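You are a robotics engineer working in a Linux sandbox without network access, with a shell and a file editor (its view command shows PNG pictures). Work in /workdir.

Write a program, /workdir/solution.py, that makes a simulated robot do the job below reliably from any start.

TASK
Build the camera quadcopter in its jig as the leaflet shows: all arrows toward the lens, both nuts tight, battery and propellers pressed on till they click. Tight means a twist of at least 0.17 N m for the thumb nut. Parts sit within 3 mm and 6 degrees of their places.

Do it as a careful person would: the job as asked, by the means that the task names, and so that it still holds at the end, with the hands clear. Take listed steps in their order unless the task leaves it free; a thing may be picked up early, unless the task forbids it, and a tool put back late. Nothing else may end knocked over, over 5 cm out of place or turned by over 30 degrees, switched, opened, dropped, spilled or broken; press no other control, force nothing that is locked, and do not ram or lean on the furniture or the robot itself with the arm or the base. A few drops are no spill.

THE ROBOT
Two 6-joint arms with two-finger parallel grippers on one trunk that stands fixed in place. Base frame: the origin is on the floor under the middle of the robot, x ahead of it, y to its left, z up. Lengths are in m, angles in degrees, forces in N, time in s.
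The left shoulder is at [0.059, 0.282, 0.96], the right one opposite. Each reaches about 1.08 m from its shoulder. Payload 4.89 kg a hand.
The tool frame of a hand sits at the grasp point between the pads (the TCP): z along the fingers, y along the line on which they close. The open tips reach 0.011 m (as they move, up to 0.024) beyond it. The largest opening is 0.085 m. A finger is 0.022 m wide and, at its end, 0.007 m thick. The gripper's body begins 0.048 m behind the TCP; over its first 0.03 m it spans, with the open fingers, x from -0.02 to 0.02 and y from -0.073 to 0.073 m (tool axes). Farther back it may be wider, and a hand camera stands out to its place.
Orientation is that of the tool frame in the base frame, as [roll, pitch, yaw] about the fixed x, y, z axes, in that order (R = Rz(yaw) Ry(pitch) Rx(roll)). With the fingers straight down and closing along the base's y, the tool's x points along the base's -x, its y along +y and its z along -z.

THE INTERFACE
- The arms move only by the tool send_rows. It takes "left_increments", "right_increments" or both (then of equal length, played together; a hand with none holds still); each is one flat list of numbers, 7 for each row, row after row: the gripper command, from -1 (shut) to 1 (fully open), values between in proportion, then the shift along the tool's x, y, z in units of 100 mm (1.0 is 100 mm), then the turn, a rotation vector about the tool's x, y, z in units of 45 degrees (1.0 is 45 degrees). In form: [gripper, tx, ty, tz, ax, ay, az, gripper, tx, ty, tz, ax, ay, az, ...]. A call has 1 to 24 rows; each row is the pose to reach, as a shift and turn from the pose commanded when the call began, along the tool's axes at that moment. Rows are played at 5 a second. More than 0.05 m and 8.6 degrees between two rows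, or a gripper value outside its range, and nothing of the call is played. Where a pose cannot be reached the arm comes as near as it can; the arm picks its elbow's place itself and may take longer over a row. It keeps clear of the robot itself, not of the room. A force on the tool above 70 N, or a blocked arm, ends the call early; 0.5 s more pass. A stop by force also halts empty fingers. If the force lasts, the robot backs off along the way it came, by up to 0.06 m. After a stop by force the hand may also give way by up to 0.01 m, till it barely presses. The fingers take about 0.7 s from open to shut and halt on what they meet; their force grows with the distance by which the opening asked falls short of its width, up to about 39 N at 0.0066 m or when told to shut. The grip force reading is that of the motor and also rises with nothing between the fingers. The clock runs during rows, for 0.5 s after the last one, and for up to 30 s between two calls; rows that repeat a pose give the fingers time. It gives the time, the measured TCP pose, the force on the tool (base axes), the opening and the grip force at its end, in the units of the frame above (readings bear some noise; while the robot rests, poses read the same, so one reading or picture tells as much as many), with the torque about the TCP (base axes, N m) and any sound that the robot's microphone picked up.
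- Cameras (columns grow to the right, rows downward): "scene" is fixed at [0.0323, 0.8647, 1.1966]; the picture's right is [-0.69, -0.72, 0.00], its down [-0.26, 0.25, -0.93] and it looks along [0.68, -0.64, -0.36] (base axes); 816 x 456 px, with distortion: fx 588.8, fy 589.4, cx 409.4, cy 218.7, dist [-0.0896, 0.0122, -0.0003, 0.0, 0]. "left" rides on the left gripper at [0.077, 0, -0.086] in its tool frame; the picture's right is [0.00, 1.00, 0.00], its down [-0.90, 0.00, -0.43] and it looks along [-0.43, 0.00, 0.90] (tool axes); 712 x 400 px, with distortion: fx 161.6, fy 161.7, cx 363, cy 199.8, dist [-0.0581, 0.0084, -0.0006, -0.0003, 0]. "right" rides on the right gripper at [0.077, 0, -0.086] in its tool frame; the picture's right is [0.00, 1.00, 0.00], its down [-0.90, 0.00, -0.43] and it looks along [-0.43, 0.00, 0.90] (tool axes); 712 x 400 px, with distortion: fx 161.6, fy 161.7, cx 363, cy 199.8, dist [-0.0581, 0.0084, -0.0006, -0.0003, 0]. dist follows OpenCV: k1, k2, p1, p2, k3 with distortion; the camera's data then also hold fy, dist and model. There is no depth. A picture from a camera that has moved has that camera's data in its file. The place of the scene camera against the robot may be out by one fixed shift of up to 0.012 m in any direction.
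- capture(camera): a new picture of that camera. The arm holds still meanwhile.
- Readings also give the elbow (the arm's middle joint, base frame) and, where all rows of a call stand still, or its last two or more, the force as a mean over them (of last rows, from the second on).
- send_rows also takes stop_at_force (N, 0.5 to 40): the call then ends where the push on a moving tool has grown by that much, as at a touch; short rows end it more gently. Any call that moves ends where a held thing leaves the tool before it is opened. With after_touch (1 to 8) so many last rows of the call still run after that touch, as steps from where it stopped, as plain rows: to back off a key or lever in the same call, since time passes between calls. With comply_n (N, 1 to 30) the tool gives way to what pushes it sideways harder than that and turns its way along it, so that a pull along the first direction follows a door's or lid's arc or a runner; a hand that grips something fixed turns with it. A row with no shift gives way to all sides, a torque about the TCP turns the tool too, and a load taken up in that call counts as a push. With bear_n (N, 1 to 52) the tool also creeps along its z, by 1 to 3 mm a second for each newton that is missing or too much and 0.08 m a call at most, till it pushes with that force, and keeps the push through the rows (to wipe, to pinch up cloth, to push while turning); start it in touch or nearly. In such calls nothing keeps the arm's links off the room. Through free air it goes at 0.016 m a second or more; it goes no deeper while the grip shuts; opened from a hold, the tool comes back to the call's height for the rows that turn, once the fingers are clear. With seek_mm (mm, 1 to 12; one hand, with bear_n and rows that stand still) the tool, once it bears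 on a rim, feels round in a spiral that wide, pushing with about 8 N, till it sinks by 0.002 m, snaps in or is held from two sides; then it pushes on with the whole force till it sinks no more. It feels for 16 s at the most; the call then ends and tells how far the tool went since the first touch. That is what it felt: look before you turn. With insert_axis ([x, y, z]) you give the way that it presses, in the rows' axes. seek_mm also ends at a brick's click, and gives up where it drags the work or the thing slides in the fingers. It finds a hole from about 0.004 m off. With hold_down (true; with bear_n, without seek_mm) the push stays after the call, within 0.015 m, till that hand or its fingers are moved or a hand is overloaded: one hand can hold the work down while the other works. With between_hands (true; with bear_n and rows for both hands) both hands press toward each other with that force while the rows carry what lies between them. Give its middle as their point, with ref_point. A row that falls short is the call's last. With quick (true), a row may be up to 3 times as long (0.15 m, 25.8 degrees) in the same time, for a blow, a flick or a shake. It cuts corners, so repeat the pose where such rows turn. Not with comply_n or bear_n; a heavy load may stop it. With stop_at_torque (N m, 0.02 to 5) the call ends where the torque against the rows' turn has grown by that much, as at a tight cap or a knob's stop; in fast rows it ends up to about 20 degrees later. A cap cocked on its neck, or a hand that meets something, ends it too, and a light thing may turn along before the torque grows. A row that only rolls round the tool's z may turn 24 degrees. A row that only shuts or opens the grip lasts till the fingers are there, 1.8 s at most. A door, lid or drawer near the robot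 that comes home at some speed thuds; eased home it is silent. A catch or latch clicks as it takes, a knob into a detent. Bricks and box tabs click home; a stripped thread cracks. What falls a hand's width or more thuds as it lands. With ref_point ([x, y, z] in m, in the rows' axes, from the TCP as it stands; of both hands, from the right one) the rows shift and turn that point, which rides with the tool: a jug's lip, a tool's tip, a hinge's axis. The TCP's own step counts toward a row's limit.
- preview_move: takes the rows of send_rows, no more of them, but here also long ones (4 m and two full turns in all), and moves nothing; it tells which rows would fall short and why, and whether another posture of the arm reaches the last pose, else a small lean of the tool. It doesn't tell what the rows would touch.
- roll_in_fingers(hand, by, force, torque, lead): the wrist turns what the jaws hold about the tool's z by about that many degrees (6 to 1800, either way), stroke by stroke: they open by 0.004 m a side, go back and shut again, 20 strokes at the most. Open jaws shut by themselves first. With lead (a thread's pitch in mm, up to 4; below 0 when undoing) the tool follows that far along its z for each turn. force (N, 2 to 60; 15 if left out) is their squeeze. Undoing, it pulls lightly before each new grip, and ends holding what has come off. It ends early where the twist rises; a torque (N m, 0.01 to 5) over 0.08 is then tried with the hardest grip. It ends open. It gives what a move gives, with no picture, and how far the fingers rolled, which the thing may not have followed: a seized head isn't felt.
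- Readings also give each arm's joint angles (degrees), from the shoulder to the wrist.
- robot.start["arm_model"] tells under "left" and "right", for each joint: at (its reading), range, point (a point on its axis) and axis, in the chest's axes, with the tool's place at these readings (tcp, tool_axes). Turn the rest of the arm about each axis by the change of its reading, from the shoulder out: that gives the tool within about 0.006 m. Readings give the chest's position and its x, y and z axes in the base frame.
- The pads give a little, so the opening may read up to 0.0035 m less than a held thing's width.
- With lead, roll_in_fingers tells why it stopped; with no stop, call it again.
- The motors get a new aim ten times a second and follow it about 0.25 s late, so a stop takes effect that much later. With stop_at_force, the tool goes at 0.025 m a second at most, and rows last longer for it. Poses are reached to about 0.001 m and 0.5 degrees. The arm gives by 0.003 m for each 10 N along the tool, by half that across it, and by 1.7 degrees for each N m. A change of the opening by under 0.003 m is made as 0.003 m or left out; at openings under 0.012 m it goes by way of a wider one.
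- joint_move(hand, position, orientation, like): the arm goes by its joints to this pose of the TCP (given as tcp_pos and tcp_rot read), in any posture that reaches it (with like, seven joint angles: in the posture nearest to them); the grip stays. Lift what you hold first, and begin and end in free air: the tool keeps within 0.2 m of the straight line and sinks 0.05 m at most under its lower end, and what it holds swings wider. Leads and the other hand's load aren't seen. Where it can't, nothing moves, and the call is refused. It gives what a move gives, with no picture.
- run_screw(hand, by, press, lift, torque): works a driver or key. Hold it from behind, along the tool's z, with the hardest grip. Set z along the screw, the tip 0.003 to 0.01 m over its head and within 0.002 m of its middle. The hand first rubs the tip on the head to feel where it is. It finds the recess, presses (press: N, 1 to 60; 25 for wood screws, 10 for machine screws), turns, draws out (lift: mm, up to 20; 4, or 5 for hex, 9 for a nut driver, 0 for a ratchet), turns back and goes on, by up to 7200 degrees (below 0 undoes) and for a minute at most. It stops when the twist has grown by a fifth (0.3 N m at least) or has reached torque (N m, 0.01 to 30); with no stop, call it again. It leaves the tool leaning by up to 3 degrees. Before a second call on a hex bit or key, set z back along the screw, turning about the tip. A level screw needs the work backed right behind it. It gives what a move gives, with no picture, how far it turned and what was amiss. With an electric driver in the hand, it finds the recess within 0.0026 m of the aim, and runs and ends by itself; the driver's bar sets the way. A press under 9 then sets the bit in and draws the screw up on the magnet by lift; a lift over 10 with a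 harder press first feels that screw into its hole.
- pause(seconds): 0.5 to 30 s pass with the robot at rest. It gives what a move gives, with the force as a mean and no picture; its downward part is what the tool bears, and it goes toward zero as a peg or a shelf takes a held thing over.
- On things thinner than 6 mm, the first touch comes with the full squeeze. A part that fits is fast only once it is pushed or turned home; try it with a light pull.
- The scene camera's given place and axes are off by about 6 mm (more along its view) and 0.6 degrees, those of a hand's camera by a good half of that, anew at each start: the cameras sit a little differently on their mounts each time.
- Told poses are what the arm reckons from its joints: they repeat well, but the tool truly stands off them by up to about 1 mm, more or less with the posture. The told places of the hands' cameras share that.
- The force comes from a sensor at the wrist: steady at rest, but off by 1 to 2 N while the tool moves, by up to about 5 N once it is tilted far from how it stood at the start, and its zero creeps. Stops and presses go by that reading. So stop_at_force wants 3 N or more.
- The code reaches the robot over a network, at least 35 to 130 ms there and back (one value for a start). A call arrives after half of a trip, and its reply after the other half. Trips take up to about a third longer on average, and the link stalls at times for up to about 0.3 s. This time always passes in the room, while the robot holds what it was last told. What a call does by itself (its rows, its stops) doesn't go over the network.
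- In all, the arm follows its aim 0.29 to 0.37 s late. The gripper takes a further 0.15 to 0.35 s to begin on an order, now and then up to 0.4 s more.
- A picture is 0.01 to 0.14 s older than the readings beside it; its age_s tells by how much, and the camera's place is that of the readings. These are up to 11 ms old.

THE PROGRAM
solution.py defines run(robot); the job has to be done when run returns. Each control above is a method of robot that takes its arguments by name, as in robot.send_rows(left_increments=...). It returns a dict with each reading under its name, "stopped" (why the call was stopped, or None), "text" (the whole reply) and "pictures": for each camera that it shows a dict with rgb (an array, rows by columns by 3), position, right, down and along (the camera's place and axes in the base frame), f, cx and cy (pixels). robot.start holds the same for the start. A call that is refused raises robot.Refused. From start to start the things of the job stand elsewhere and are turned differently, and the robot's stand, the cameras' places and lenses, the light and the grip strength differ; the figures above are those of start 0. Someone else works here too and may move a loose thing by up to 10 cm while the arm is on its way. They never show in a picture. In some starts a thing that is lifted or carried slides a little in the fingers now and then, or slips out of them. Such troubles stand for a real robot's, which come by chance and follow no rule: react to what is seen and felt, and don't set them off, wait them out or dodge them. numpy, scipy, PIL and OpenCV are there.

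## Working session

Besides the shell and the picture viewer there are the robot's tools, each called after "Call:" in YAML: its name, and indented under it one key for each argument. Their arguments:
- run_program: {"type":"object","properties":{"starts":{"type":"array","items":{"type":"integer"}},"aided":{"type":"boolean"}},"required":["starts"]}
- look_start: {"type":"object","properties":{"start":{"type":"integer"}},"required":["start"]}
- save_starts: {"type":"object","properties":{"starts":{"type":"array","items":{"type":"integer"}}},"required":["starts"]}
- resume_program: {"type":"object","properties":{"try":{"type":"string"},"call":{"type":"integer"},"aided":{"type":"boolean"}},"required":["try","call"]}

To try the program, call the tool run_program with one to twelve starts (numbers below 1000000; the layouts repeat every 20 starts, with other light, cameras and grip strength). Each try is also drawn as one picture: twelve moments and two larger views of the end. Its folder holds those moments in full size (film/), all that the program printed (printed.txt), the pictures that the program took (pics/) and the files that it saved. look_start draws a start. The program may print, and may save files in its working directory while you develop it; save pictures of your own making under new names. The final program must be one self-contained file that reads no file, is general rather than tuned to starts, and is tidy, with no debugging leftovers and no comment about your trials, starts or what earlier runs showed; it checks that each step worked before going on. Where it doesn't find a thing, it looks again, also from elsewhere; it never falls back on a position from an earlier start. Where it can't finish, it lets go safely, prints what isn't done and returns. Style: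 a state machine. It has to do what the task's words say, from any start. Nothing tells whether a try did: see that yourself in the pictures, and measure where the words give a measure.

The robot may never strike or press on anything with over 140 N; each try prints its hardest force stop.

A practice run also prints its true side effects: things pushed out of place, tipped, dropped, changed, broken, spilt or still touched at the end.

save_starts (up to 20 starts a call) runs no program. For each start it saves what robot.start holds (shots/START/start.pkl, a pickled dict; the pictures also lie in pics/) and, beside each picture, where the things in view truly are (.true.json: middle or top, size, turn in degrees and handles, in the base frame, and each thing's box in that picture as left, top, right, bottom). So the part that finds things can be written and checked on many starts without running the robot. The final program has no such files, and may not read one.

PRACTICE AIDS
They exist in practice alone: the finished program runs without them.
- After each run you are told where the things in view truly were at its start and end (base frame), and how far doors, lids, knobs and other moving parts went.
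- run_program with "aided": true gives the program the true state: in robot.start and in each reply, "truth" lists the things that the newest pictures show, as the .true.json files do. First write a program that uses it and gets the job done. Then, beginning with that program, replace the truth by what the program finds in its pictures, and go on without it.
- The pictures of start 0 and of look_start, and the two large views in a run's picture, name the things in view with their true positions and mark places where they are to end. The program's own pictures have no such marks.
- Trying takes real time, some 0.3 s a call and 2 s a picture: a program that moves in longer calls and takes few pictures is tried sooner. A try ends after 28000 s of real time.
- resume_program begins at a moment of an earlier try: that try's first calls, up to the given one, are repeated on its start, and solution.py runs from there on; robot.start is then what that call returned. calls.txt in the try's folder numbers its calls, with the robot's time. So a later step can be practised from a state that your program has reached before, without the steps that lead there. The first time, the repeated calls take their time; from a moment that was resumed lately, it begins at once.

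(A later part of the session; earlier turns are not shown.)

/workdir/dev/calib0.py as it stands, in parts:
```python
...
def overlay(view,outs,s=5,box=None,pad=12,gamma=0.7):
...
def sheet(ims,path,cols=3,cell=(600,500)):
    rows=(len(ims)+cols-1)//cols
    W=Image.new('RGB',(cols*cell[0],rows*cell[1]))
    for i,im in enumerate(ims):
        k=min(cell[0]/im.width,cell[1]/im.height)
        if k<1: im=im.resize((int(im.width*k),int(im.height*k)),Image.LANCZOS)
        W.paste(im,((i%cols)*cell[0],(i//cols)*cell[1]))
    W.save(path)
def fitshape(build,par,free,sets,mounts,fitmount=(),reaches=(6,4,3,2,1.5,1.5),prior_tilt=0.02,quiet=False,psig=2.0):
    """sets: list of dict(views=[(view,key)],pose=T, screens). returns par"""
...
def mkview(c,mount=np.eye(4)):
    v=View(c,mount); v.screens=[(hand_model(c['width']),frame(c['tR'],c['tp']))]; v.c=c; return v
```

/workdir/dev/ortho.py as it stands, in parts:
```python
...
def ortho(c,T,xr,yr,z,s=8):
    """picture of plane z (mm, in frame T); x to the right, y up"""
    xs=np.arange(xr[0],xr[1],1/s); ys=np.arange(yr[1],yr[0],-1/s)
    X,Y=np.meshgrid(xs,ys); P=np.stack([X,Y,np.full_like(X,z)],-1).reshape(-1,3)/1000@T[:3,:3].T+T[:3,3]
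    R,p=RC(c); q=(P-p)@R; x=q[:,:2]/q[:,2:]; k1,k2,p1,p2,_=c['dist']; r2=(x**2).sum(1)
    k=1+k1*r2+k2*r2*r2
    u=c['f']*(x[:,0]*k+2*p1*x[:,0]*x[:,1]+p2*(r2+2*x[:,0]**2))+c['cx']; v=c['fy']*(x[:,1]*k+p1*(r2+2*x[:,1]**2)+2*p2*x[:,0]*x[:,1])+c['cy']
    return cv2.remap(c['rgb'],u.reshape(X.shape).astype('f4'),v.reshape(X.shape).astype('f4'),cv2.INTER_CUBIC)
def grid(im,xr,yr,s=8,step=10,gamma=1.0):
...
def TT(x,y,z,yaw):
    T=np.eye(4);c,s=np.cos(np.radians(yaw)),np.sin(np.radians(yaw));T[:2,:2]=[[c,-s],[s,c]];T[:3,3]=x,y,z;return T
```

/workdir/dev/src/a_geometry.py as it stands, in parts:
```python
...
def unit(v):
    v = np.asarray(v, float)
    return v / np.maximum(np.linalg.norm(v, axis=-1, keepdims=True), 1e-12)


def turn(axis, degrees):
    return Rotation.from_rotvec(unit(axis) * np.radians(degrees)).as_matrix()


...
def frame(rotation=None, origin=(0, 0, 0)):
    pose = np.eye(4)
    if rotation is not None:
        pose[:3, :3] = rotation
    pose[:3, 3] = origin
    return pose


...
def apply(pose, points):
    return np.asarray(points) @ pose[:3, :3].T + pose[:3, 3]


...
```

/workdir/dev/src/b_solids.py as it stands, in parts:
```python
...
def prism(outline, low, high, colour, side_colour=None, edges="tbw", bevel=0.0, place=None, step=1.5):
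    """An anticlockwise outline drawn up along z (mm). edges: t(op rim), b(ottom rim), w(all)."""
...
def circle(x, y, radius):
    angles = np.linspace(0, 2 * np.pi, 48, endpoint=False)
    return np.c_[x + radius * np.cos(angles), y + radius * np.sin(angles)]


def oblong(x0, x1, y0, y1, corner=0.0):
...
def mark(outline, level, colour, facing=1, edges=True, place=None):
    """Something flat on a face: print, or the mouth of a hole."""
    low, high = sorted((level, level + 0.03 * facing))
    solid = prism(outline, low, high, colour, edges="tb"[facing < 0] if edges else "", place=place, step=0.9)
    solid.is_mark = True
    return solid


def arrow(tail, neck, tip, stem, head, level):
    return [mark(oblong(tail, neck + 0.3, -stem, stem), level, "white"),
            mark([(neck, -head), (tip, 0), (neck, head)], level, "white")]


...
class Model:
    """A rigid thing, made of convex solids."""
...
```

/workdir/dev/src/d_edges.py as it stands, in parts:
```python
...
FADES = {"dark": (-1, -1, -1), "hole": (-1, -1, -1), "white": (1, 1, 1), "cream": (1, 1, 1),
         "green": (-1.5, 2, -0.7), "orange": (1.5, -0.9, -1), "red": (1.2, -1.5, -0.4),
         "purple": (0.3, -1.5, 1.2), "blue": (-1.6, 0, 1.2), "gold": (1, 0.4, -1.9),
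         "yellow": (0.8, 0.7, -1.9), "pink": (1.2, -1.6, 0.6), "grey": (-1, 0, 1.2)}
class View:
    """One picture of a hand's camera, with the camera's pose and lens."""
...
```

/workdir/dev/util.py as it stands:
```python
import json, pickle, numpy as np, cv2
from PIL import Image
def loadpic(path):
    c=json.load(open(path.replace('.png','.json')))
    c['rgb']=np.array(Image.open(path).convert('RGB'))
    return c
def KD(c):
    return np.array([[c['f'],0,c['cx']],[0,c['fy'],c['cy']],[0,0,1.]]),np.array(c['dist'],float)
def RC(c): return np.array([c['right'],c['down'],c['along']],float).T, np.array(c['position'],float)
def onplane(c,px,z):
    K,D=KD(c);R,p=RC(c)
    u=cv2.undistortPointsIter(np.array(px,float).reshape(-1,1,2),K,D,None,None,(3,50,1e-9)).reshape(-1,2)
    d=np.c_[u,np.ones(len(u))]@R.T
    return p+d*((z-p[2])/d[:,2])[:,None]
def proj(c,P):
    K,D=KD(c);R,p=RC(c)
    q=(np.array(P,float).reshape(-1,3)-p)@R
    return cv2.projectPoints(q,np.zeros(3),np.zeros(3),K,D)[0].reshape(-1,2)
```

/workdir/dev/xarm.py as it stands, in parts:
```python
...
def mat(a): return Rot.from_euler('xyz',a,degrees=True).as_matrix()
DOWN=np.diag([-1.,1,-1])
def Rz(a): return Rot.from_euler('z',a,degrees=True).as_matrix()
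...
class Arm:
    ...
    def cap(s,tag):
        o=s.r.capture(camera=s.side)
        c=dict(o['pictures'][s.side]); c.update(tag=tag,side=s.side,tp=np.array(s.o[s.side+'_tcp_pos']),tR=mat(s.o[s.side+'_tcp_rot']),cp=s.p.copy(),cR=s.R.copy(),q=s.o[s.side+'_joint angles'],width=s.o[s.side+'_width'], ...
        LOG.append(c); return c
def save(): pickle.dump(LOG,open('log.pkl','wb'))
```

View /tmp/a.png

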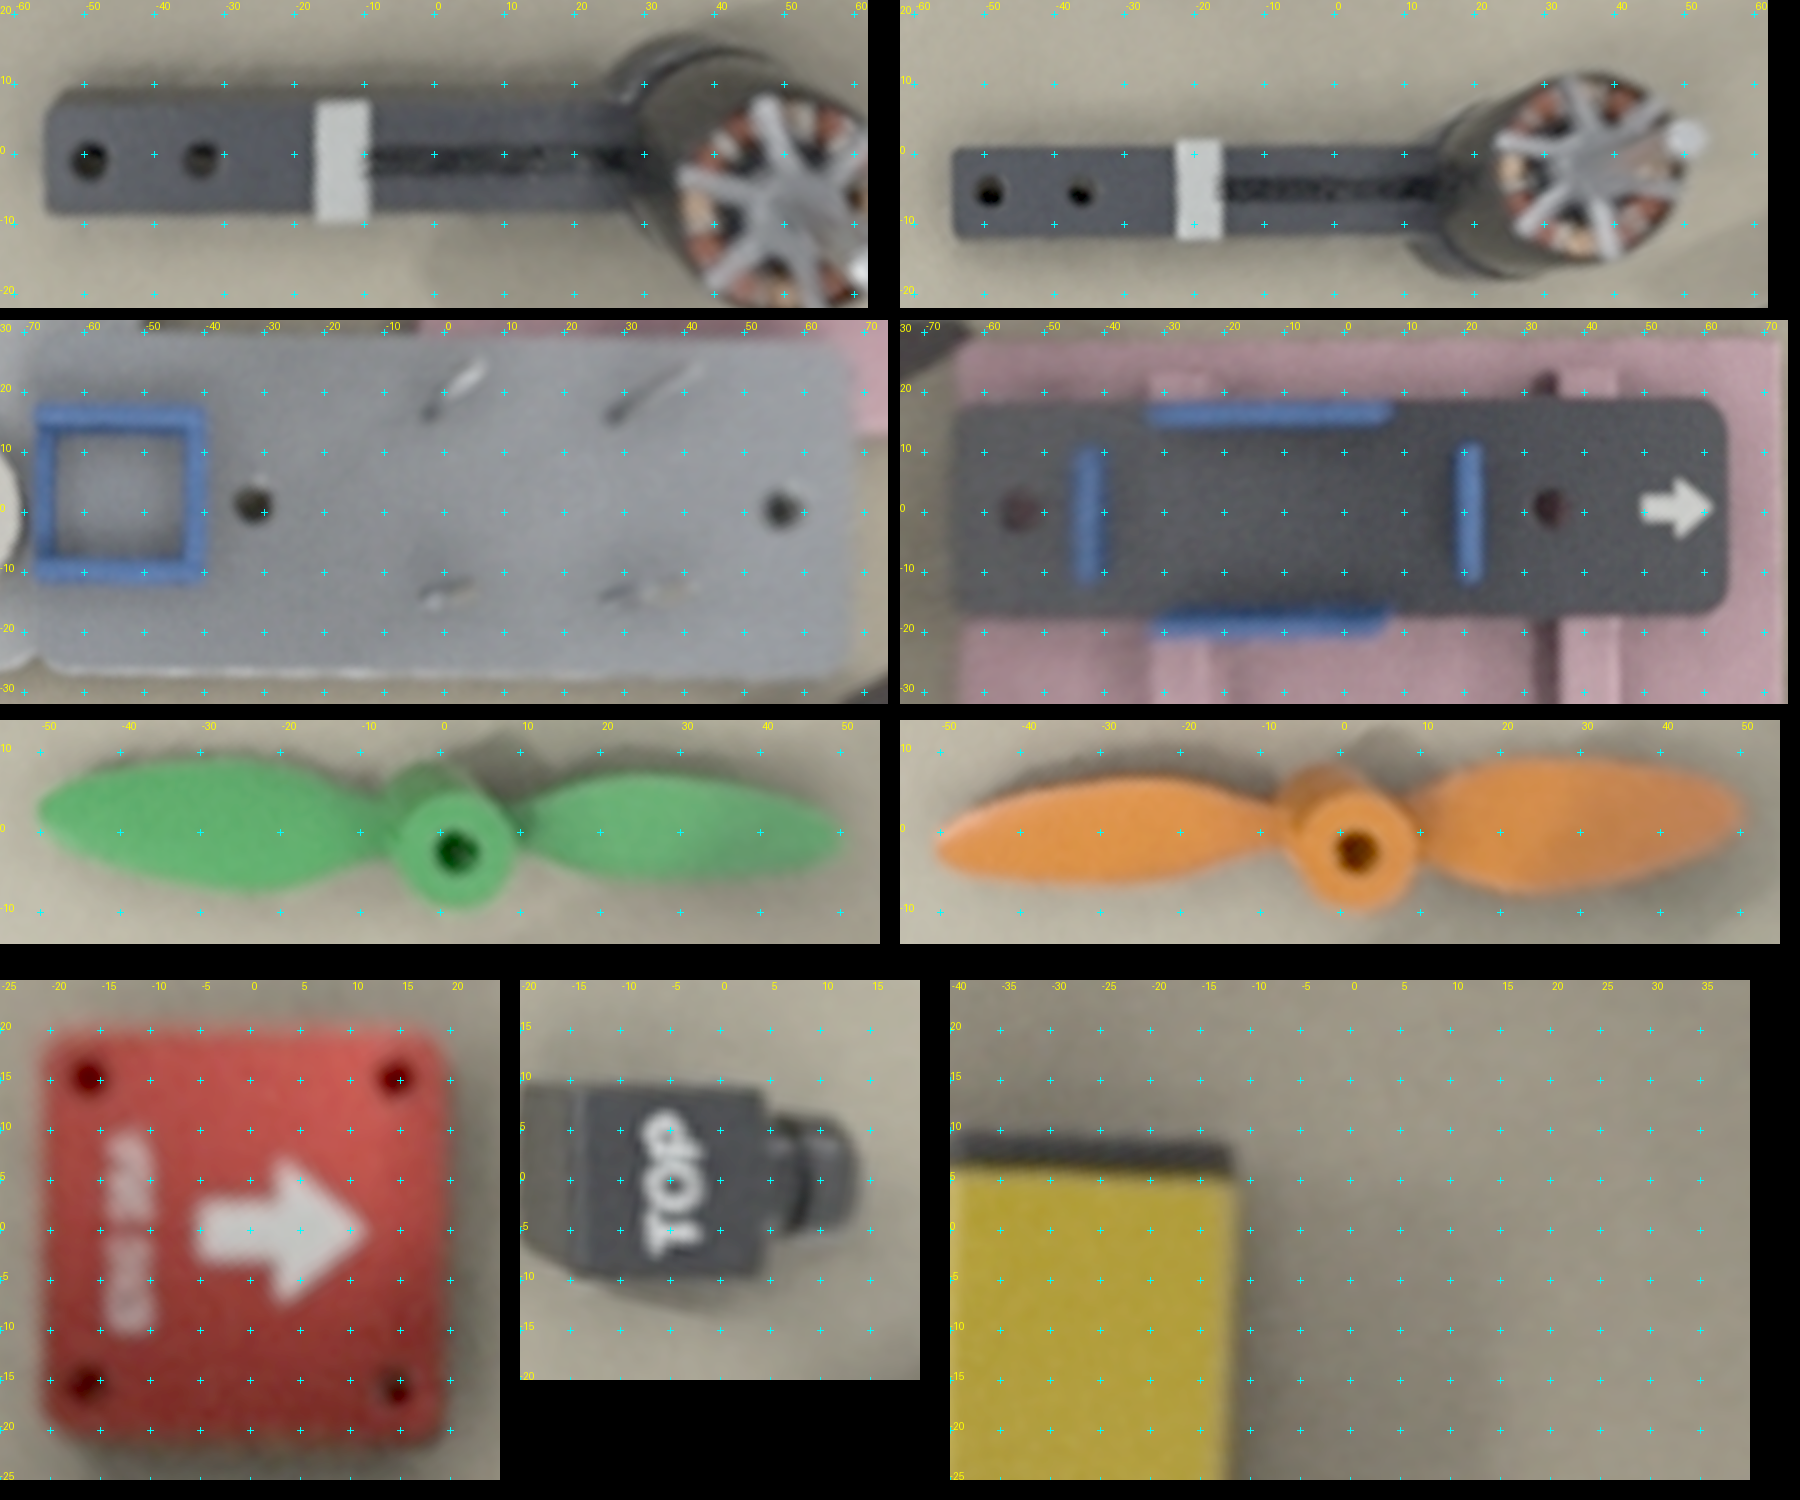

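```bash
cd /workdir/dev; cat > m_parts.py <<'EOF'
from calib0 import *
import inspect
from ortho import TT
L=pickle.load(open('/workdir/runs/003_start0/log.pkl','rb'))
mounts=pickle.load(open('/workdir/dev/mounts003.pkl','rb'))
FADES['steel']=(1,1,1)
def defaults(f): return {k:v.default for k,v in inspect.signature(f).parameters.items()}
def arm(root=14.5,w=8,h=10,h1=21,h2=37,hr=2.3,b0=53,b1=61,bw=8.5,bh=10.7,mr=16,cr=14,cz=30,sr=2,sz=44,hubr=4.5,hubz=32):
    return Model([prism(oblong(root,100,-w,w,1.5),0,h,'dark',bevel=.4),prism(circle(110,0,mr),0,h,'dark',bevel=.4),
      prism(circle(110,0,cr),h,cz,'dark',edges='tw'),prism(oblong(b0,b1,-bw,bw),h-.5,bh,'white',edges='t',step=1),
      mark(circle(h1,0,hr),h,'hole'),mark(circle(h2,0,hr),h,'hole'),
      prism(circle(110,0,hubr),cz,hubz,'steel','metal',edges='t'),
      prism(circle(110,0,sr),hubz,sz,'white','metal',edges='t')])
def clamp(x0=-56,x1=80,w=28,h=3,cr=5,hr=3,c0=52.5,c1=78,cw=14,wall=3,ch=11,pin=15.25,ph=24):
    S=[prism(oblong(x0,x1,-w,w,cr),0,h,'grey','metal',edges='t',step=2),mark(circle(44,0,hr),h,'hole'),mark(circle(-44,0,hr),h,'hole')]
    S+=[prism(o,h,ch,'blue',bevel=.5) for o in (oblong(c0,c1,cw-wall,cw),oblong(c0,c1,-cw,wall-cw),oblong(c0,c0+wall,-cw,cw),oblong(c1-wall,c1,-cw,cw))]
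    S+=[prism(circle(a*pin,b*pin,1.3),h,ph,'metal',edges='') for a in(-1,1) for b in(-1,1)]
    return Model(S)
def deck(x0=-54,x1=74,w=18,h=3,cr=5,hr=3,sl=20,si=15.3,so=18.4,sh=11,ei=30,eo=33,ew=11,eh=7,t=60,nk=66,tip=72,st=2,hd=5):
    S=[prism(oblong(x0,x1,-w,w,cr),0,h,'dark',step=2,bevel=.3),mark(circle(44,0,hr),h,'hole'),mark(circle(-44,0,hr),h,'hole')]+arrow(t,nk,tip,st,hd,h)
    for s in(-1,1): S+=[prism(oblong(-sl,sl,s*si,s*so),h,sh,'blue',bevel=.7),prism(oblong(s*ei,s*eo,-ew,ew),h,eh,'blue',bevel=.7)]
    return Model(S)
def board(col):
    def f(w=20.3,h=9,cr=4,hr=1.7,p=15.25,t=-4.5,nk=3.5,tip=13,st=3,hd=8):
        return Model([prism(oblong(-w,w,-w,w,cr),0,h,col,bevel=.3)]+[mark(circle(a*p,b*p,hr),h,'hole') for a in(-1,1) for b in(-1,1)]+arrow(t,nk,tip,st,hd,h))
    return f
LENS=frame(turn(Y,90))
def cam(l=9.5,w=9.8,h=22,lz=13,r1=5.5,x1=14,r2=7,x2=20):
    pl=frame(turn(Y,90),[0,0,lz*MM])
    return Model([prism(oblong(-l,l,-w,w,1.2),0,h,'dark',bevel=1.),prism(circle(0,0,r1),l,x1,'dark',place=pl,edges='w'),prism(circle(0,0,r2),x1,x2,'dark',place=pl,bevel=.5)])
def sleeve(r=6,h=26,hr=3.2): return Model([prism(circle(0,0,r),0,h,'gold',step=1),mark(circle(0,0,hr),h,'hole')])
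def nut(r=12,h=14,hr=2.7): return Model([prism(circle(0,0,r),0,h,'red',step=1,bevel=.5),mark(circle(0,0,hr),h,'hole')])
def bat(l=26,w=15,h=24,cap=3.5):
    return Model([prism(oblong(-l,l,-w,w),0,h,'yellow',bevel=1)]+[prism(oblong(s*l,s*(l+cap),-w,w),0,h,'dark',bevel=1) for s in(-1,1)])
def hub(col):
    def f(r=6.5,h=13,hr=2.4): return Model([prism(circle(0,0,r),0,h,col,step=.8),mark(circle(0,0,hr),h,'hole')]+[prism(oblong(s*5,s*50,-5,5),4,9,col,edges='') for s in(-1,1)])
    return f
def go(build,idx,T,z=None,fixed=(),ims=None,show=None,r0=(5,4,3)):
    par=defaults(build); S=dict(views=[(mkview(L[i]),L[i]['side']) for i in idx],pose=T)
    if z: S['z']=z
    fitshape(build,par,[],[S],mounts,reaches=r0,quiet=True)
    p=fitshape(build,par,[k for k in par if k not in fixed],[S],mounts,reaches=(5,4,3,3,2,2,1.5,1.5))
    if ims is not None:
        for k in show: ims.append(overlay(S['outs'][k].view,[S['outs'][k]],6))
    return p,S
if __name__=='__main__':
    ims=[]
    T=TT(.699,.506,.74,14)@TT(-.070,0,0,0)
    print('arm');go(arm,[14,15,16,17,18,19,20,21],T,.74,ims=ims,show=(1,4))
    print('clamp');go(clamp,[42,43,44,45,46,47,37,38,39,40],TT(.726,-.008,.745,105)@TT(-.012,0,0,0),fixed=('pin','ph','h'),ims=ims,show=(1,5))
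    print('deck');go(deck,[48,49,50,51,52,53],TT(.843,-.102,.753,-168)@TT(-.010,0,0,0),.753,ims=ims,show=(1,5))
    print('esc');go(board('red'),[54,55,56,57,58,59,60,61,62],TT(.817,-.247,.74,102),.74,ims=ims,show=(1,4))
    print('cam');go(cam,[32,33,34,35,36],TT(.638,.113,.74,55)@TT(-.005,0,0,0),.74,ims=ims,show=(1,4))
    print('sleeve');go(sleeve,[59,60,61,62,63],TT(.7,-.238,.749,0),.749,ims=ims,show=(1,))
    print('sleeve');go(sleeve,[70,71,72],TT(.94,-.287,.74,0),.74)
    print('nut');go(nut,[37,38,39,40,41],TT(.614,.017,.74,0),.74,ims=ims,show=(1,))
    print('hub');go(hub('green'),[22,23,24,25,26],TT(.697,.338,.74,8),.74)
    print('hub');go(hub('orange'),[27,28,29,30,31],TT(.639,.378,.74,2),.74)
    sheet(ims,'/tmp/a.png',3,(600,400))
EOF
python3 m_parts.py
```

```text
arm
n 1584 median|r| 0.222 in0.5 0.761
{'root': '13.09+-0.05', 'w': '7.83+-0.02', 'h': '10.24+-0.03', 'h1': '19.84+-0.07', 'h2': '35.77+-0.06', 'hr': '2.66+-0.03', 'b0': '52.26+-0.06', 'b1': '59.38+-0.05', 'bw': '8.37+-0.05', 'bh': '11.17+-0.04', 'mr': '15.81+-0.04', 'cr': '14.42+-0.04', 'cz': '27.51+-0.06', 'sr': '2.42+-0.09', 'sz': '43.71+-0.08', 'hubr': '5.06+-0.09', 'hubz': '32.04+-0.13'}
 pose [632.277 488.17  740.   ] [-0.   -0.   14.38]
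clamp
n 2345 median|r| 0.251 in0.5 0.792
{'x0': '-55.87+-0.07', 'x1': '79.78+-0.10', 'w': '28.20+-0.03', 'cr': '6.51+-0.23', 'hr': '3.07+-0.03', 'c0': '52.95+-0.05', 'c1': '79.15+-0.08', 'cw': '13.34+-0.04', 'wall': '2.64+-0.05', 'ch': '11.25+-0.07'}
 pose [729.769 -19.316 746.05 ] [ -0.398  -0.944 104.542]
deck
n 1757 median|r| 0.217 in0.5 0.801
{'x0': '-56.06+-0.09', 'x1': '73.63+-0.08', 'w': '18.27+-0.02', 'h': '3.36+-0.03', 'cr': '5.85+-0.21', 'hr': '3.17+-0.04', 'sl': '17.62+-0.05', 'si': '15.21+-0.04', 'so': '18.28+-0.04', 'sh': '11.20+-0.07', 'ei': '29.47+-0.05', 'eo': '32.61+-0.03', 'ew': '10.81+-0.06', 'eh': '7.04+-0.08', 't': '59.13+-0.13', 'nk': '64.42+-0.14', 'tip': '71.11+-0.21', 'st': '2.12+-0.09', 'hd': '5.95+-0.26'}
 pose [ 852.489 -100.581  753.   ] [   0.      -0.    -167.674]
esc
n 1370 median|r| 0.157 in0.5 0.882
{'w': '20.12+-0.03', 'h': '9.35+-0.03', 'cr': '3.55+-0.19', 'hr': '1.85+-0.03', 'p': '15.27+-0.03', 't': '-3.92+-0.08', 'nk': '3.74+-0.08', 'tip': '12.67+-0.11', 'st': '2.81+-0.04', 'hd': '7.74+-0.13'}
 pose [ 817.354 -247.576  740.   ] [ -0.      0.    101.641]
cam
n 356 median|r| 0.178 in0.5 0.888
{'l': '9.73+-0.07', 'w': '9.80+-0.06', 'h': '21.95+-0.18', 'lz': '13.70+-0.19', 'r1': '4.97+-0.18', 'x1': '13.82+-0.40', 'r2': '6.46+-0.10', 'x2': '20.09+-0.11'}
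 pose [635.624 108.619 740.   ] [-0.    -0.    55.942]
sleeve
n 305 median|r| 0.166 in0.5 0.862
{'r': '6.34+-0.03', 'h': '26.37+-0.04', 'hr': '3.07+-0.05'}
 pose [ 700.246 -237.685  749.   ] [0.    0.    0.707]
sleeve
n 178 median|r| 0.16 in0.5 0.787
{'r': '6.48+-0.04', 'h': '26.77+-0.09', 'hr': '3.28+-0.03'}
 pose [ 940.736 -286.916  740.   ] [ 0.    -0.    -0.919]
nut
n 388 median|r| 0.155 in0.5 0.905
{'r': '11.99+-0.03', 'h': '13.96+-0.05', 'hr': '3.29+-0.03'}
 pose [614.453  17.093 740.   ] [ 0.    -0.     1.803]
hub
n 263 median|r| 0.164 in0.5 0.848
{'r': '6.98+-0.03', 'h': '13.08+-0.06', 'hr': '2.75+-0.03'}
 pose [697.648 338.082 740.   ] [ 0.    -0.     5.666]
hub
n 254 median|r| 0.208 in0.5 0.882
{'r': '6.93+-0.03', 'h': '13.32+-0.07', 'hr': '2.58+-0.06'}
 pose [639.024 377.706 740.   ] [ 0.    -0.    -0.246]
```

View /tmp/a.png

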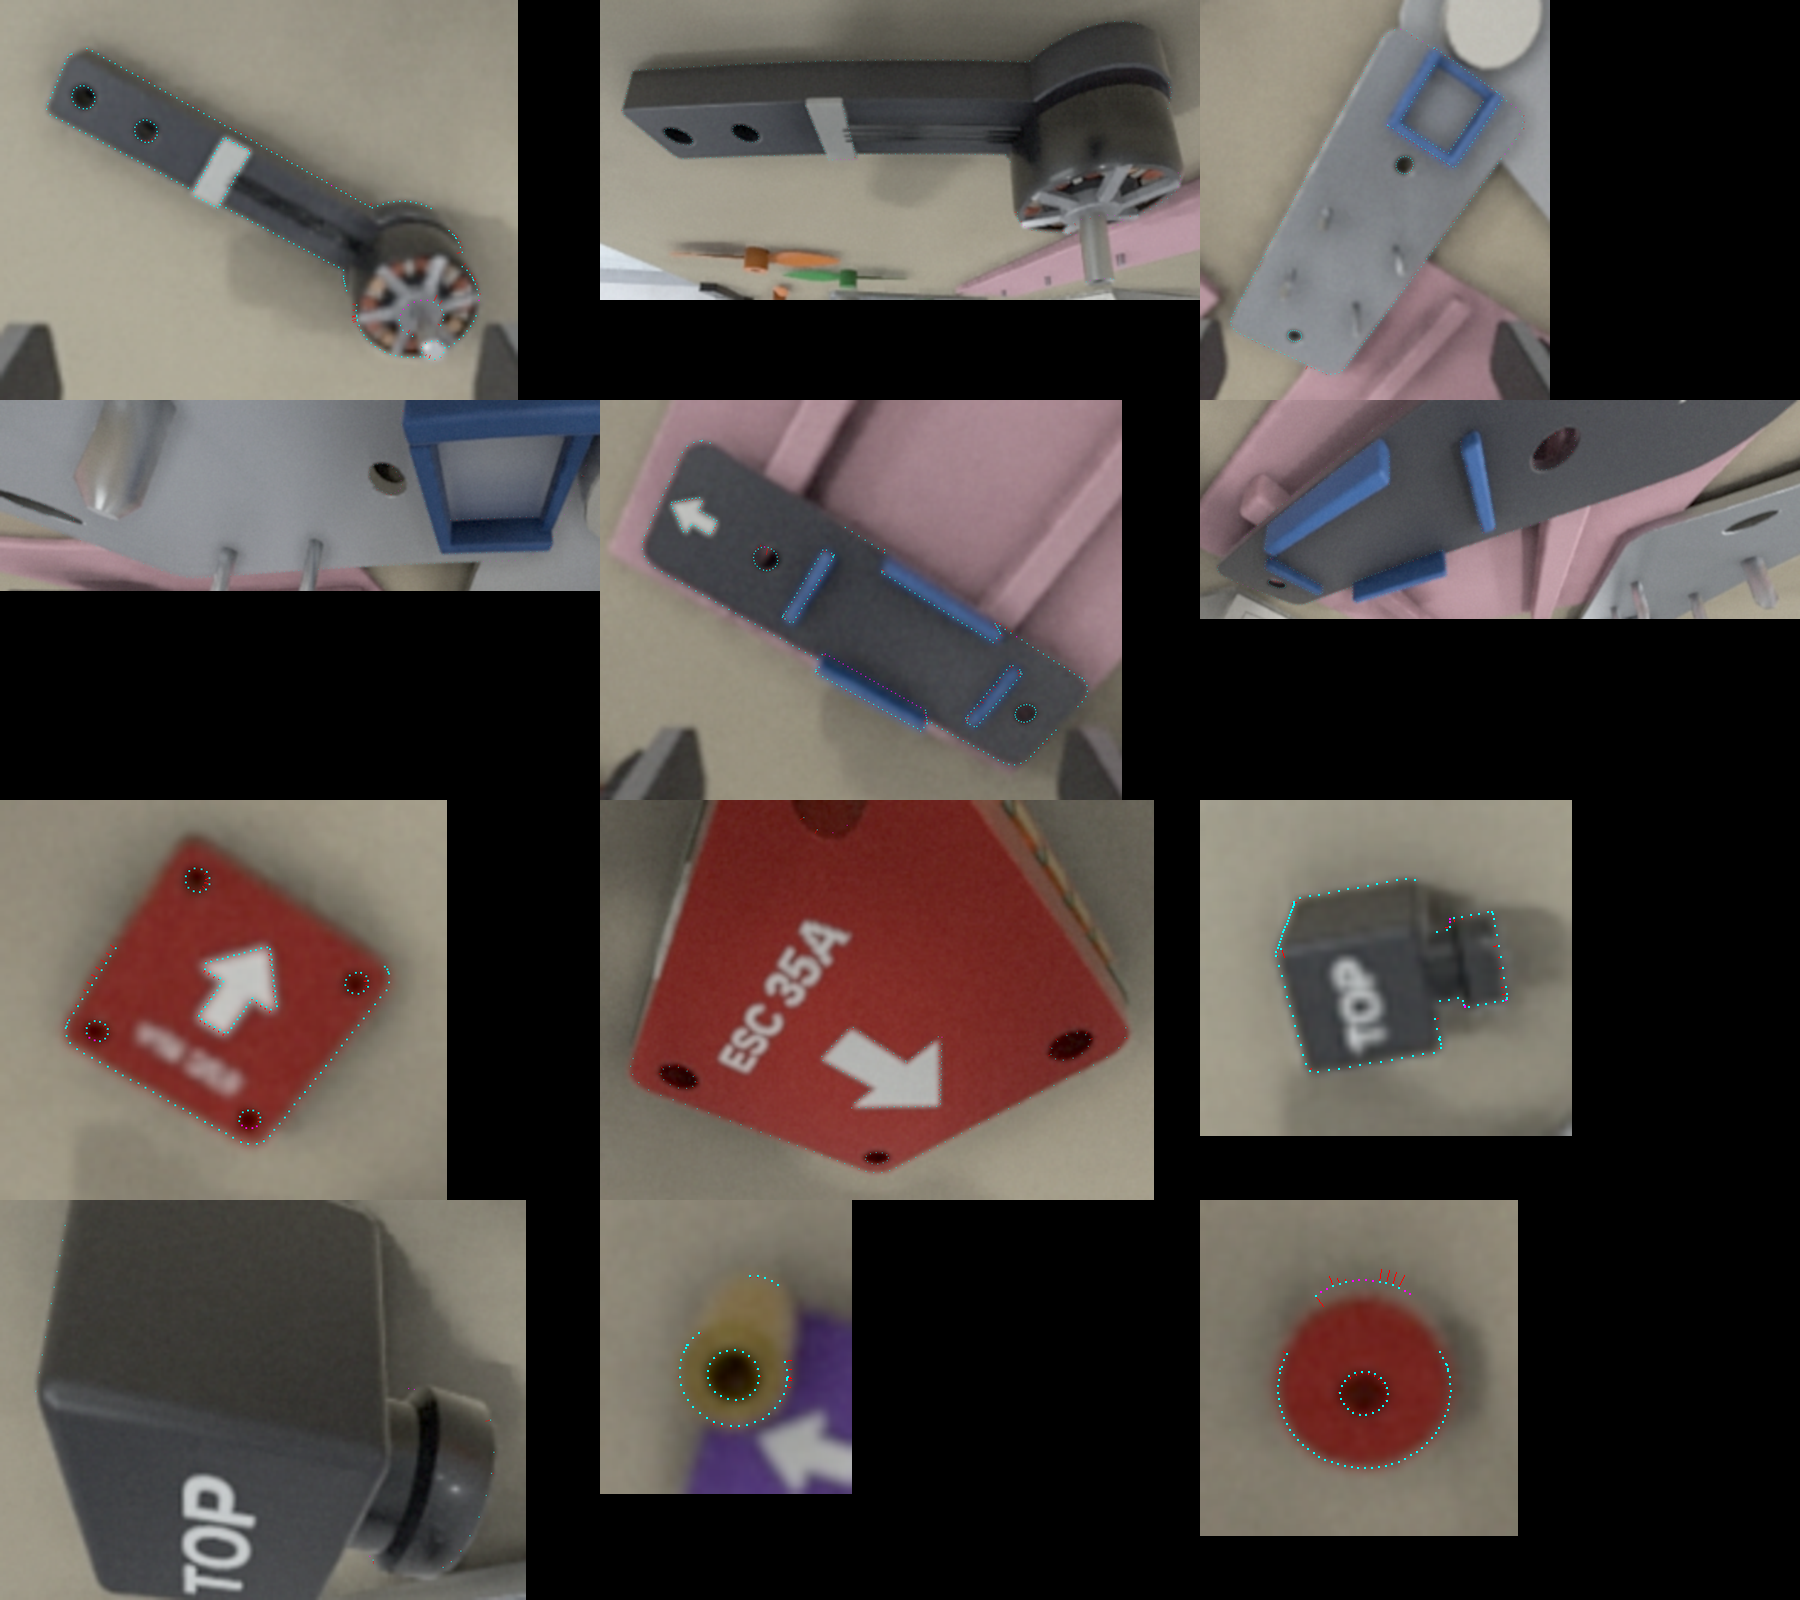

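```bash
cd /workdir/dev; cat > m_pins.py <<'EOF'
from m_parts import *
from ortho import ortho,grid
def cal(c):
    v=View(c,mounts[c['side']]); d=dict(c); d['position']=v.eye; d['right'],d['down'],d['along']=v.pose[:3,:3].T; return d
def side(k,P,xr,yr,s=16,gam=.7):
    c=cal(L[k]); d=unit(np.r_[(c['position']-P)[:2],0]); x=np.cross(Z,d)
    T=frame(np.array([x,Z,d]).T,P); return grid(ortho(c,T,xr,yr,0,s),xr,yr,s,2,gam)
if __name__=='__main__':
    J=TT(.78036,.14972,.74,-179.96); C=frame(Rotation.from_euler('xyz',[-.398,-.944,104.542],degrees=True).as_matrix(),[.729769,-.019316,.74605])
    W=Image.new('RGB',(1800,1100)); x=0
    for k,P,yr in [(13,(44,0,0),(16,84)),(11,(44,0,0),(16,84)),(12,(44,0,0),(16,84)),(10,(-44,0,0),(16,84))]:
        W.paste(side(k,apply(J,np.array(P)*MM),(-7,7),yr),(x,0)); x+=230
    for i,(k,P) in enumerate([(10,(25.456,-25.456,0)),(11,(14.142,14.142,0)),(11,(-14.142,14.142,0))]):
        W.paste(side(k,apply(J,np.array(P)*MM),(-6,6),(14,32),20),(x,i*365))
    x+=250
    for i,(k,P) in enumerate([(46,(15.25,15.25,0)),(47,(15.25,-15.25,0))]):
        W.paste(side(k,apply(C,np.array(P)*MM),(-6,6),(0,27),20),(x,i*545))
    x+=250
    W.paste(side(21,apply(TT(.632277,.48817,.74,14.38),np.array([110,0,0])*MM),(-9,9),(20,48),20),(x,0))
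    W.paste(side(41,np.array([.614453,.017093,.74]),(-15,15),(-12,24),12),(x,570))
    W.save('/tmp/a.png')
EOF
python3 m_pins.py
```

```text
(no output)
```

View /tmp/a.png

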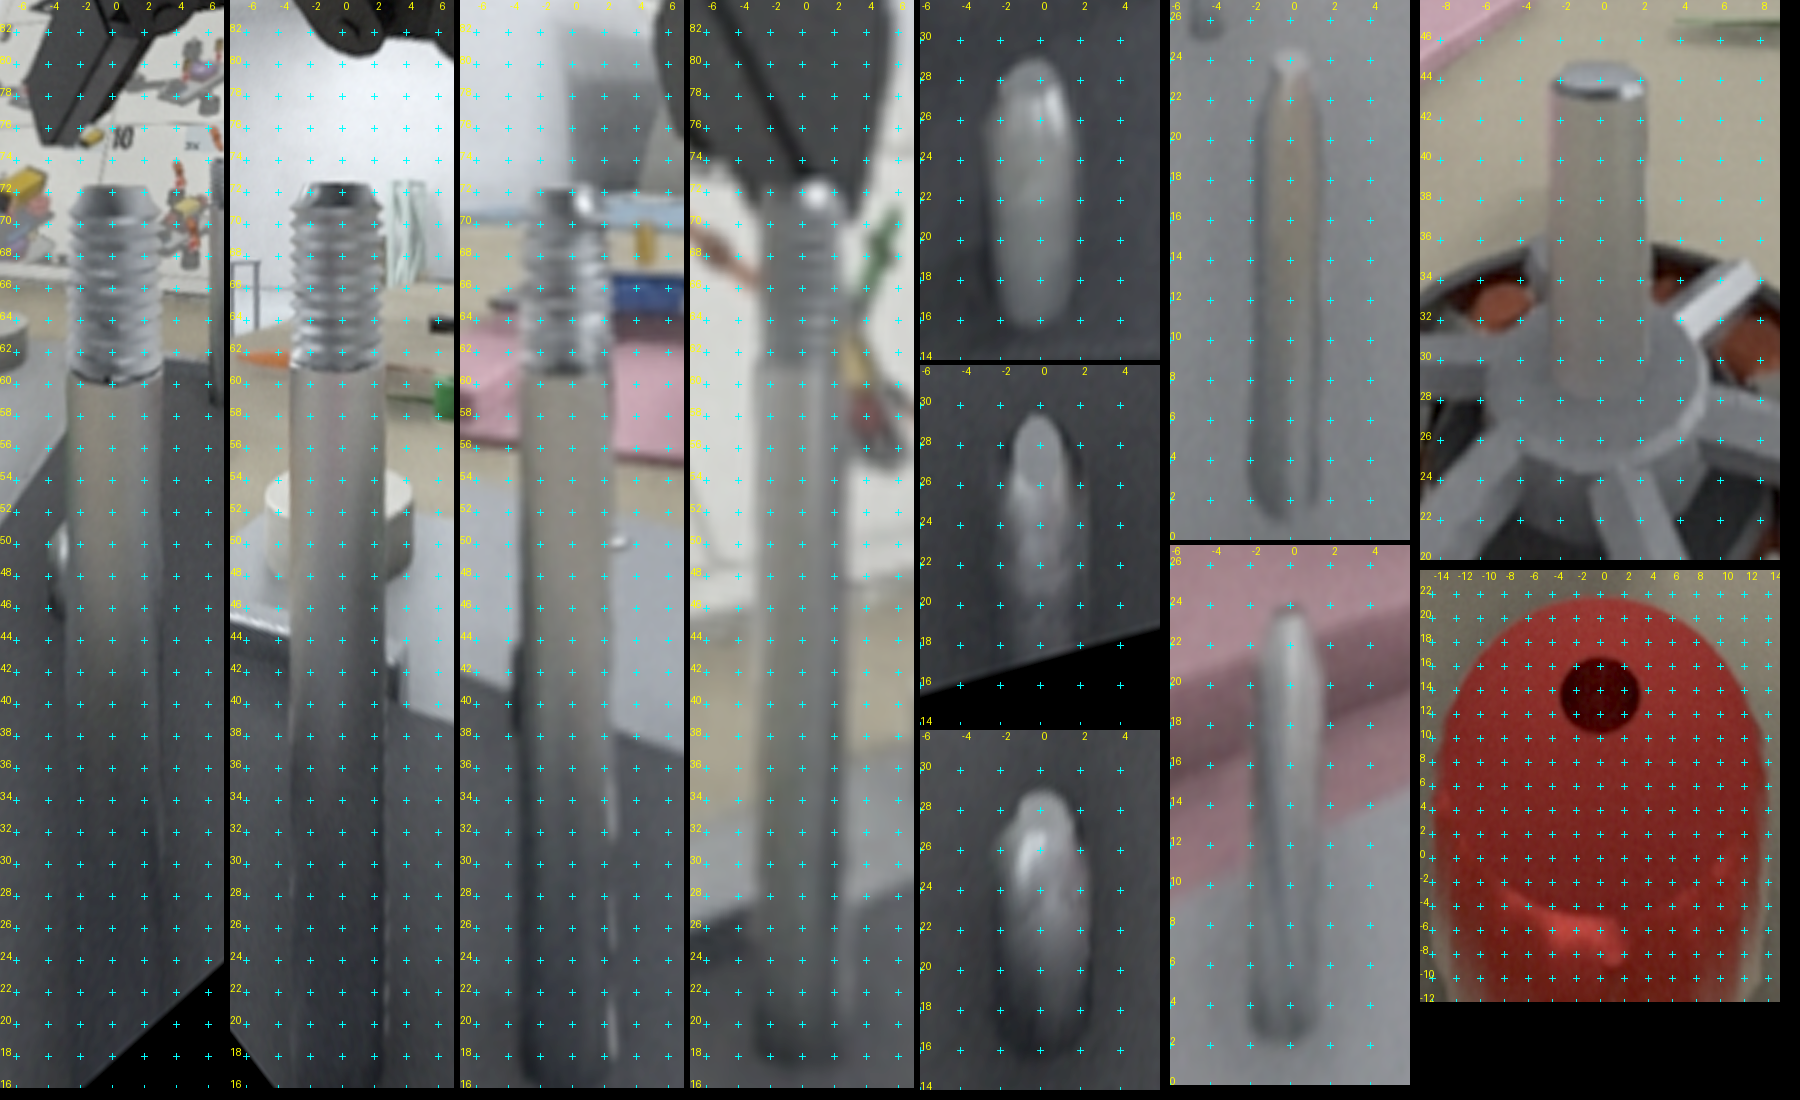

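```bash
cd /workdir; cat dev/xarm.py > solution.py; cat >> solution.py <<'EOF'
np.set_printoptions(precision=2,suppress=True,linewidth=200)
def run(robot):
    L=Arm(robot,'left')
    def rep(tag,o):
        p=np.array(o['left_tcp_pos']);R=mat(o['left_tcp_rot'])
        print(tag,'t',o['time'],'err',(p-L.p)*1000,np.degrees(Rot.from_matrix(R@L.R.T).as_rotvec()),'F',o['left_contact_force'],'w',o['left_width'],o['left_gripper_force'])
    def camrep():
        c=L.cap('x'); R=np.array([c['right'],c['down'],c['along']]).T
        print('   cam',(L.R.T@(c['position']-L.p))*1000,Rot.from_matrix(L.R.T@R).as_euler('xyz',degrees=True))
    P=np.array([0.80,0.40,0.83])
    rep('big',L.go(P,DOWN,hold=0)); camrep()
    for i in range(3): rep('pause',robot.pause(seconds=0.5))
    camrep()
    for d in [(0.2,0,0),(0.2,0,0),(0.5,0,0),(-0.3,0,0),(-0.3,0,0),(-1,0,0),(0,0.3,0),(0,0.3,0),(0,-0.3,0),(0,-0.3,0),(0,-1,0),(0,0,-0.3),(0,0,-3),(0,0,-10),(0,0,-10),(0,0,10),(0,0,10),(5,5,0),(-5,-5,0)]:
        rep(str(d),L.go(L.p+np.array(d)/1000,hold=0))
    camrep()
    rep('rot',L.go(L.p,Rz(40)@DOWN,hold=0)); rep('pause',robot.pause(seconds=0.5)); camrep()
    for a in (0.2,0.2,-0.2,-0.2,1): rep('rot%g'%a,L.go(L.p,Rz(a)@L.R,hold=0))
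    L.go([0.86,0.56,0.86],DOWN)
    for g in (0.6,0.3,0.0,-0.3,-0.6,-0.8,-1.0):
        rep('g%g'%g,L.go(L.p,g=g,hold=0)); L.cap('grip')
    L.go([0.86,0.56,0.785])
    o=L.go([0.86,0.56,0.755],stop_at_force=4,hold=0); print(o['text'])
    rep('pause',robot.pause(seconds=0.5))
    rep('up',L.go(L.p+[0,0,.02],hold=0))
    for g in (-0.6,0,0.5,1):
        L.go([0.86,0.56,0.772],g=g,hold=5)
        o=L.go([0.86,0.56,0.742],stop_at_force=3,hold=0,step=0.0015); rep('touch',o)
        rep('up',L.go(L.p+[0,0,.01],hold=0))
    save()
EOF
```

```text
(no output)
```

Call:
run_program:
  starts: [0]

```text
start 0: the program ran to its end; ended at 73 s after 65 calls; force stops 0; side effects: none; picture: runs/004_start0/film.png
truly, at the start (base frame, m): motor arm middle [0.564, 0.206, 0.762], turned -89.0 degrees; motor arm middle [0.672, 0.632, 0.762], turned -78.0 degrees; motor arm middle [0.699, 0.506, 0.762], turned 14.0 degrees; motor arm middle [1.008, 0.491, 0.762], turned -77.0 degrees; clamp plate middle [0.726, -0.008, 0.757], turned -165.0 degrees; speed controller middle [0.817, -0.247, 0.744], turned -168.0 degrees; flight controller middle [0.724, -0.244, 0.744], turned -64.0 degrees; flight camera middle [0.638, 0.113, 0.751], turned 145.0 degrees; spacer sleeve middle [0.7, -0.238, 0.762], turned -23.0 degrees; spacer sleeve middle [0.94, -0.287, 0.753], turned -16.0 degrees; top deck middle [0.843, -0.102, 0.758], turned -78.0 degrees; green propeller middle [0.697, 0.338, 0.746], turned 8.0 degrees; orange propeller middle [0.625, 0.228, 0.746], turned -104.0 degrees; green propeller middle [0.799, 0.241, 0.752], turned -143.0 degrees; orange propeller middle [0.639, 0.378, 0.746], turned 2.0 degrees; thumb nut middle [0.614, 0.017, 0.747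], turned -61.0 degrees
truly, at the end (base frame, m): motor arm middle [0.564, 0.206, 0.762], turned -89.0 degrees; motor arm middle [0.672, 0.632, 0.762], turned -78.0 degrees; motor arm middle [0.699, 0.506, 0.762], turned 14.0 degrees; motor arm middle [1.008, 0.491, 0.762], turned -77.0 degrees; clamp plate middle [0.726, -0.008, 0.757], turned -165.0 degrees; speed controller middle [0.817, -0.247, 0.744], turned -168.0 degrees; flight controller middle [0.724, -0.244, 0.744], turned -64.0 degrees; flight camera middle [0.638, 0.113, 0.751], turned 145.0 degrees; spacer sleeve middle [0.7, -0.238, 0.762], turned -23.0 degrees; spacer sleeve middle [0.94, -0.287, 0.753], turned -16.0 degrees; top deck middle [0.843, -0.102, 0.758], turned -78.0 degrees; green propeller middle [0.697, 0.338, 0.746], turned 8.0 degrees; orange propeller middle [0.625, 0.228, 0.746], turned -104.0 degrees; green propeller middle [0.799, 0.241, 0.752], turned -143.0 degrees; orange propeller middle [0.639, 0.378, 0.746], turned 2.0 degrees; thumb nut middle [0.614, 0.017, 0.747], turned -61.0 degrees
6, 0.9]
left_moment: [-0.11, -0.04, 0.0]
left_width: 0.0
left_gripper_force: 31.5
left_joint angles: [-19.4, 56.9, 0.0, 61.3, 118.3, 90.1, -19.3]
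left_elbow: [0.3979, 0.5319, 1.1921]
right_tcp_pos: [0.5224, -0.2029, 1.0853]
right_tcp_rot: [-180.0, 0.0, -180.0]
right_contact_force: [0.2, -0.8, -0.1]
right_moment: [0.12, 0.02, -0.01]
right_width: 0.0853
right_gripper_force: 0.1
right_joint angles: [9.9, 0.7, 0.0, 97.8, 98.5, 90.0, 9.9]
right_elbow: [0.0641, -0.412, 1.3851]
left joints allow a turn about the tool's z of: [150.0, -190.0]
chest position: [0.0, -0.0, 0.9601]
chest axes: [[1.0, 0.0, 0.0], [0.0, 1.0, 0.0], [0.0, 0.0, 1.0]]
stopped in row 1 (left hand): the force on the tool changed by as much as was asked; the commanded pose now lies on the row's line, as far along as the tool got
pause t 51.0 err [ 0.1 -0.1  0. ] [0. 0. 0.] F [-0.2, 0.7, 0.4] w 0.0 31.3
up t 52.0 err [-0.6  0.  -0.6] [0. 0. 0.] F [0.1, 0.3, 0.4] w 0.0 31.5
left go [0.86 0.56 0.74] -> [0.8598, 0.5598, 0.7647] [179.9, 0.0, -179.9] stopped in row 8 (left hand): the force on the tool changed by as much as was asked; the commanded pose now lies on the row's line, as far along as the tool got 56.1
touch t 56.1 err [0. 0. 0.] [0. 0. 0.] F [-0.1, 0.3, 1.0] w 0.0169 0.0
up t 57.1 err [-0.3 -0.1 -0.8] [0. 0. 0.] F [-0.1, 0.3, 0.4] w 0.0169 0.1
left go [0.86 0.56 0.74] -> [0.8596, 0.5596, 0.7705] [-180.0, 0.0, -179.9] stopped in row 4 (left hand): the force on the tool changed by as much as was asked; the commanded pose now lies on the row's line, as far along as the tool got 60.6
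touch t 60.6 err [0. 0. 0.] [0. 0. 0.] F [0.0, 0.3, 0.7] w 0.0429 0.0
up t 61.6 err [ 0.4  0.7 -0.6] [ 0.1  0.  -0. ] F [0.0, 0.5, -0.3] w 0.0429 0.0
left go [0.86 0.56 0.74] -> [0.8602, 0.5604, 0.7663] [-180.0, 0.0, -179.9] stopped in row 7 (left hand): the force on the tool changed by as much as was asked; the commanded pose now lies on the row's line, as far along as the tool got 65.6
touch t 65.6 err [0. 0. 0.] [0. 0. 0.] F [0.2, 0.4, 1.1] w 0.064 0.6
up t 66.6 err [-0.3 -0.3 -1.1] [ 0.1  0.  -0. ] F [-0.4, 0.0, 0.1] w 0.064 0.0
left go [0.86 0.56 0.74] -> [0.8601, 0.56, 0.7592] [-179.9, 0.0, -179.9] stopped in row 12 (left hand): the force on the tool changed by as much as was asked; the commanded pose now lies on the row's line, as far along as the tool got 71.7
touch t 71.7 err [0. 0. 0.] [0. 0. 0.] F [-0.2, 0.6, 1.2] w 0.0853 0.6
up t 72.7 err [-0.2  0.1 -0.6] [0.2 0.  0. ] F [-0.2, 0.0, 0.3] w 0.0848 0.1
```

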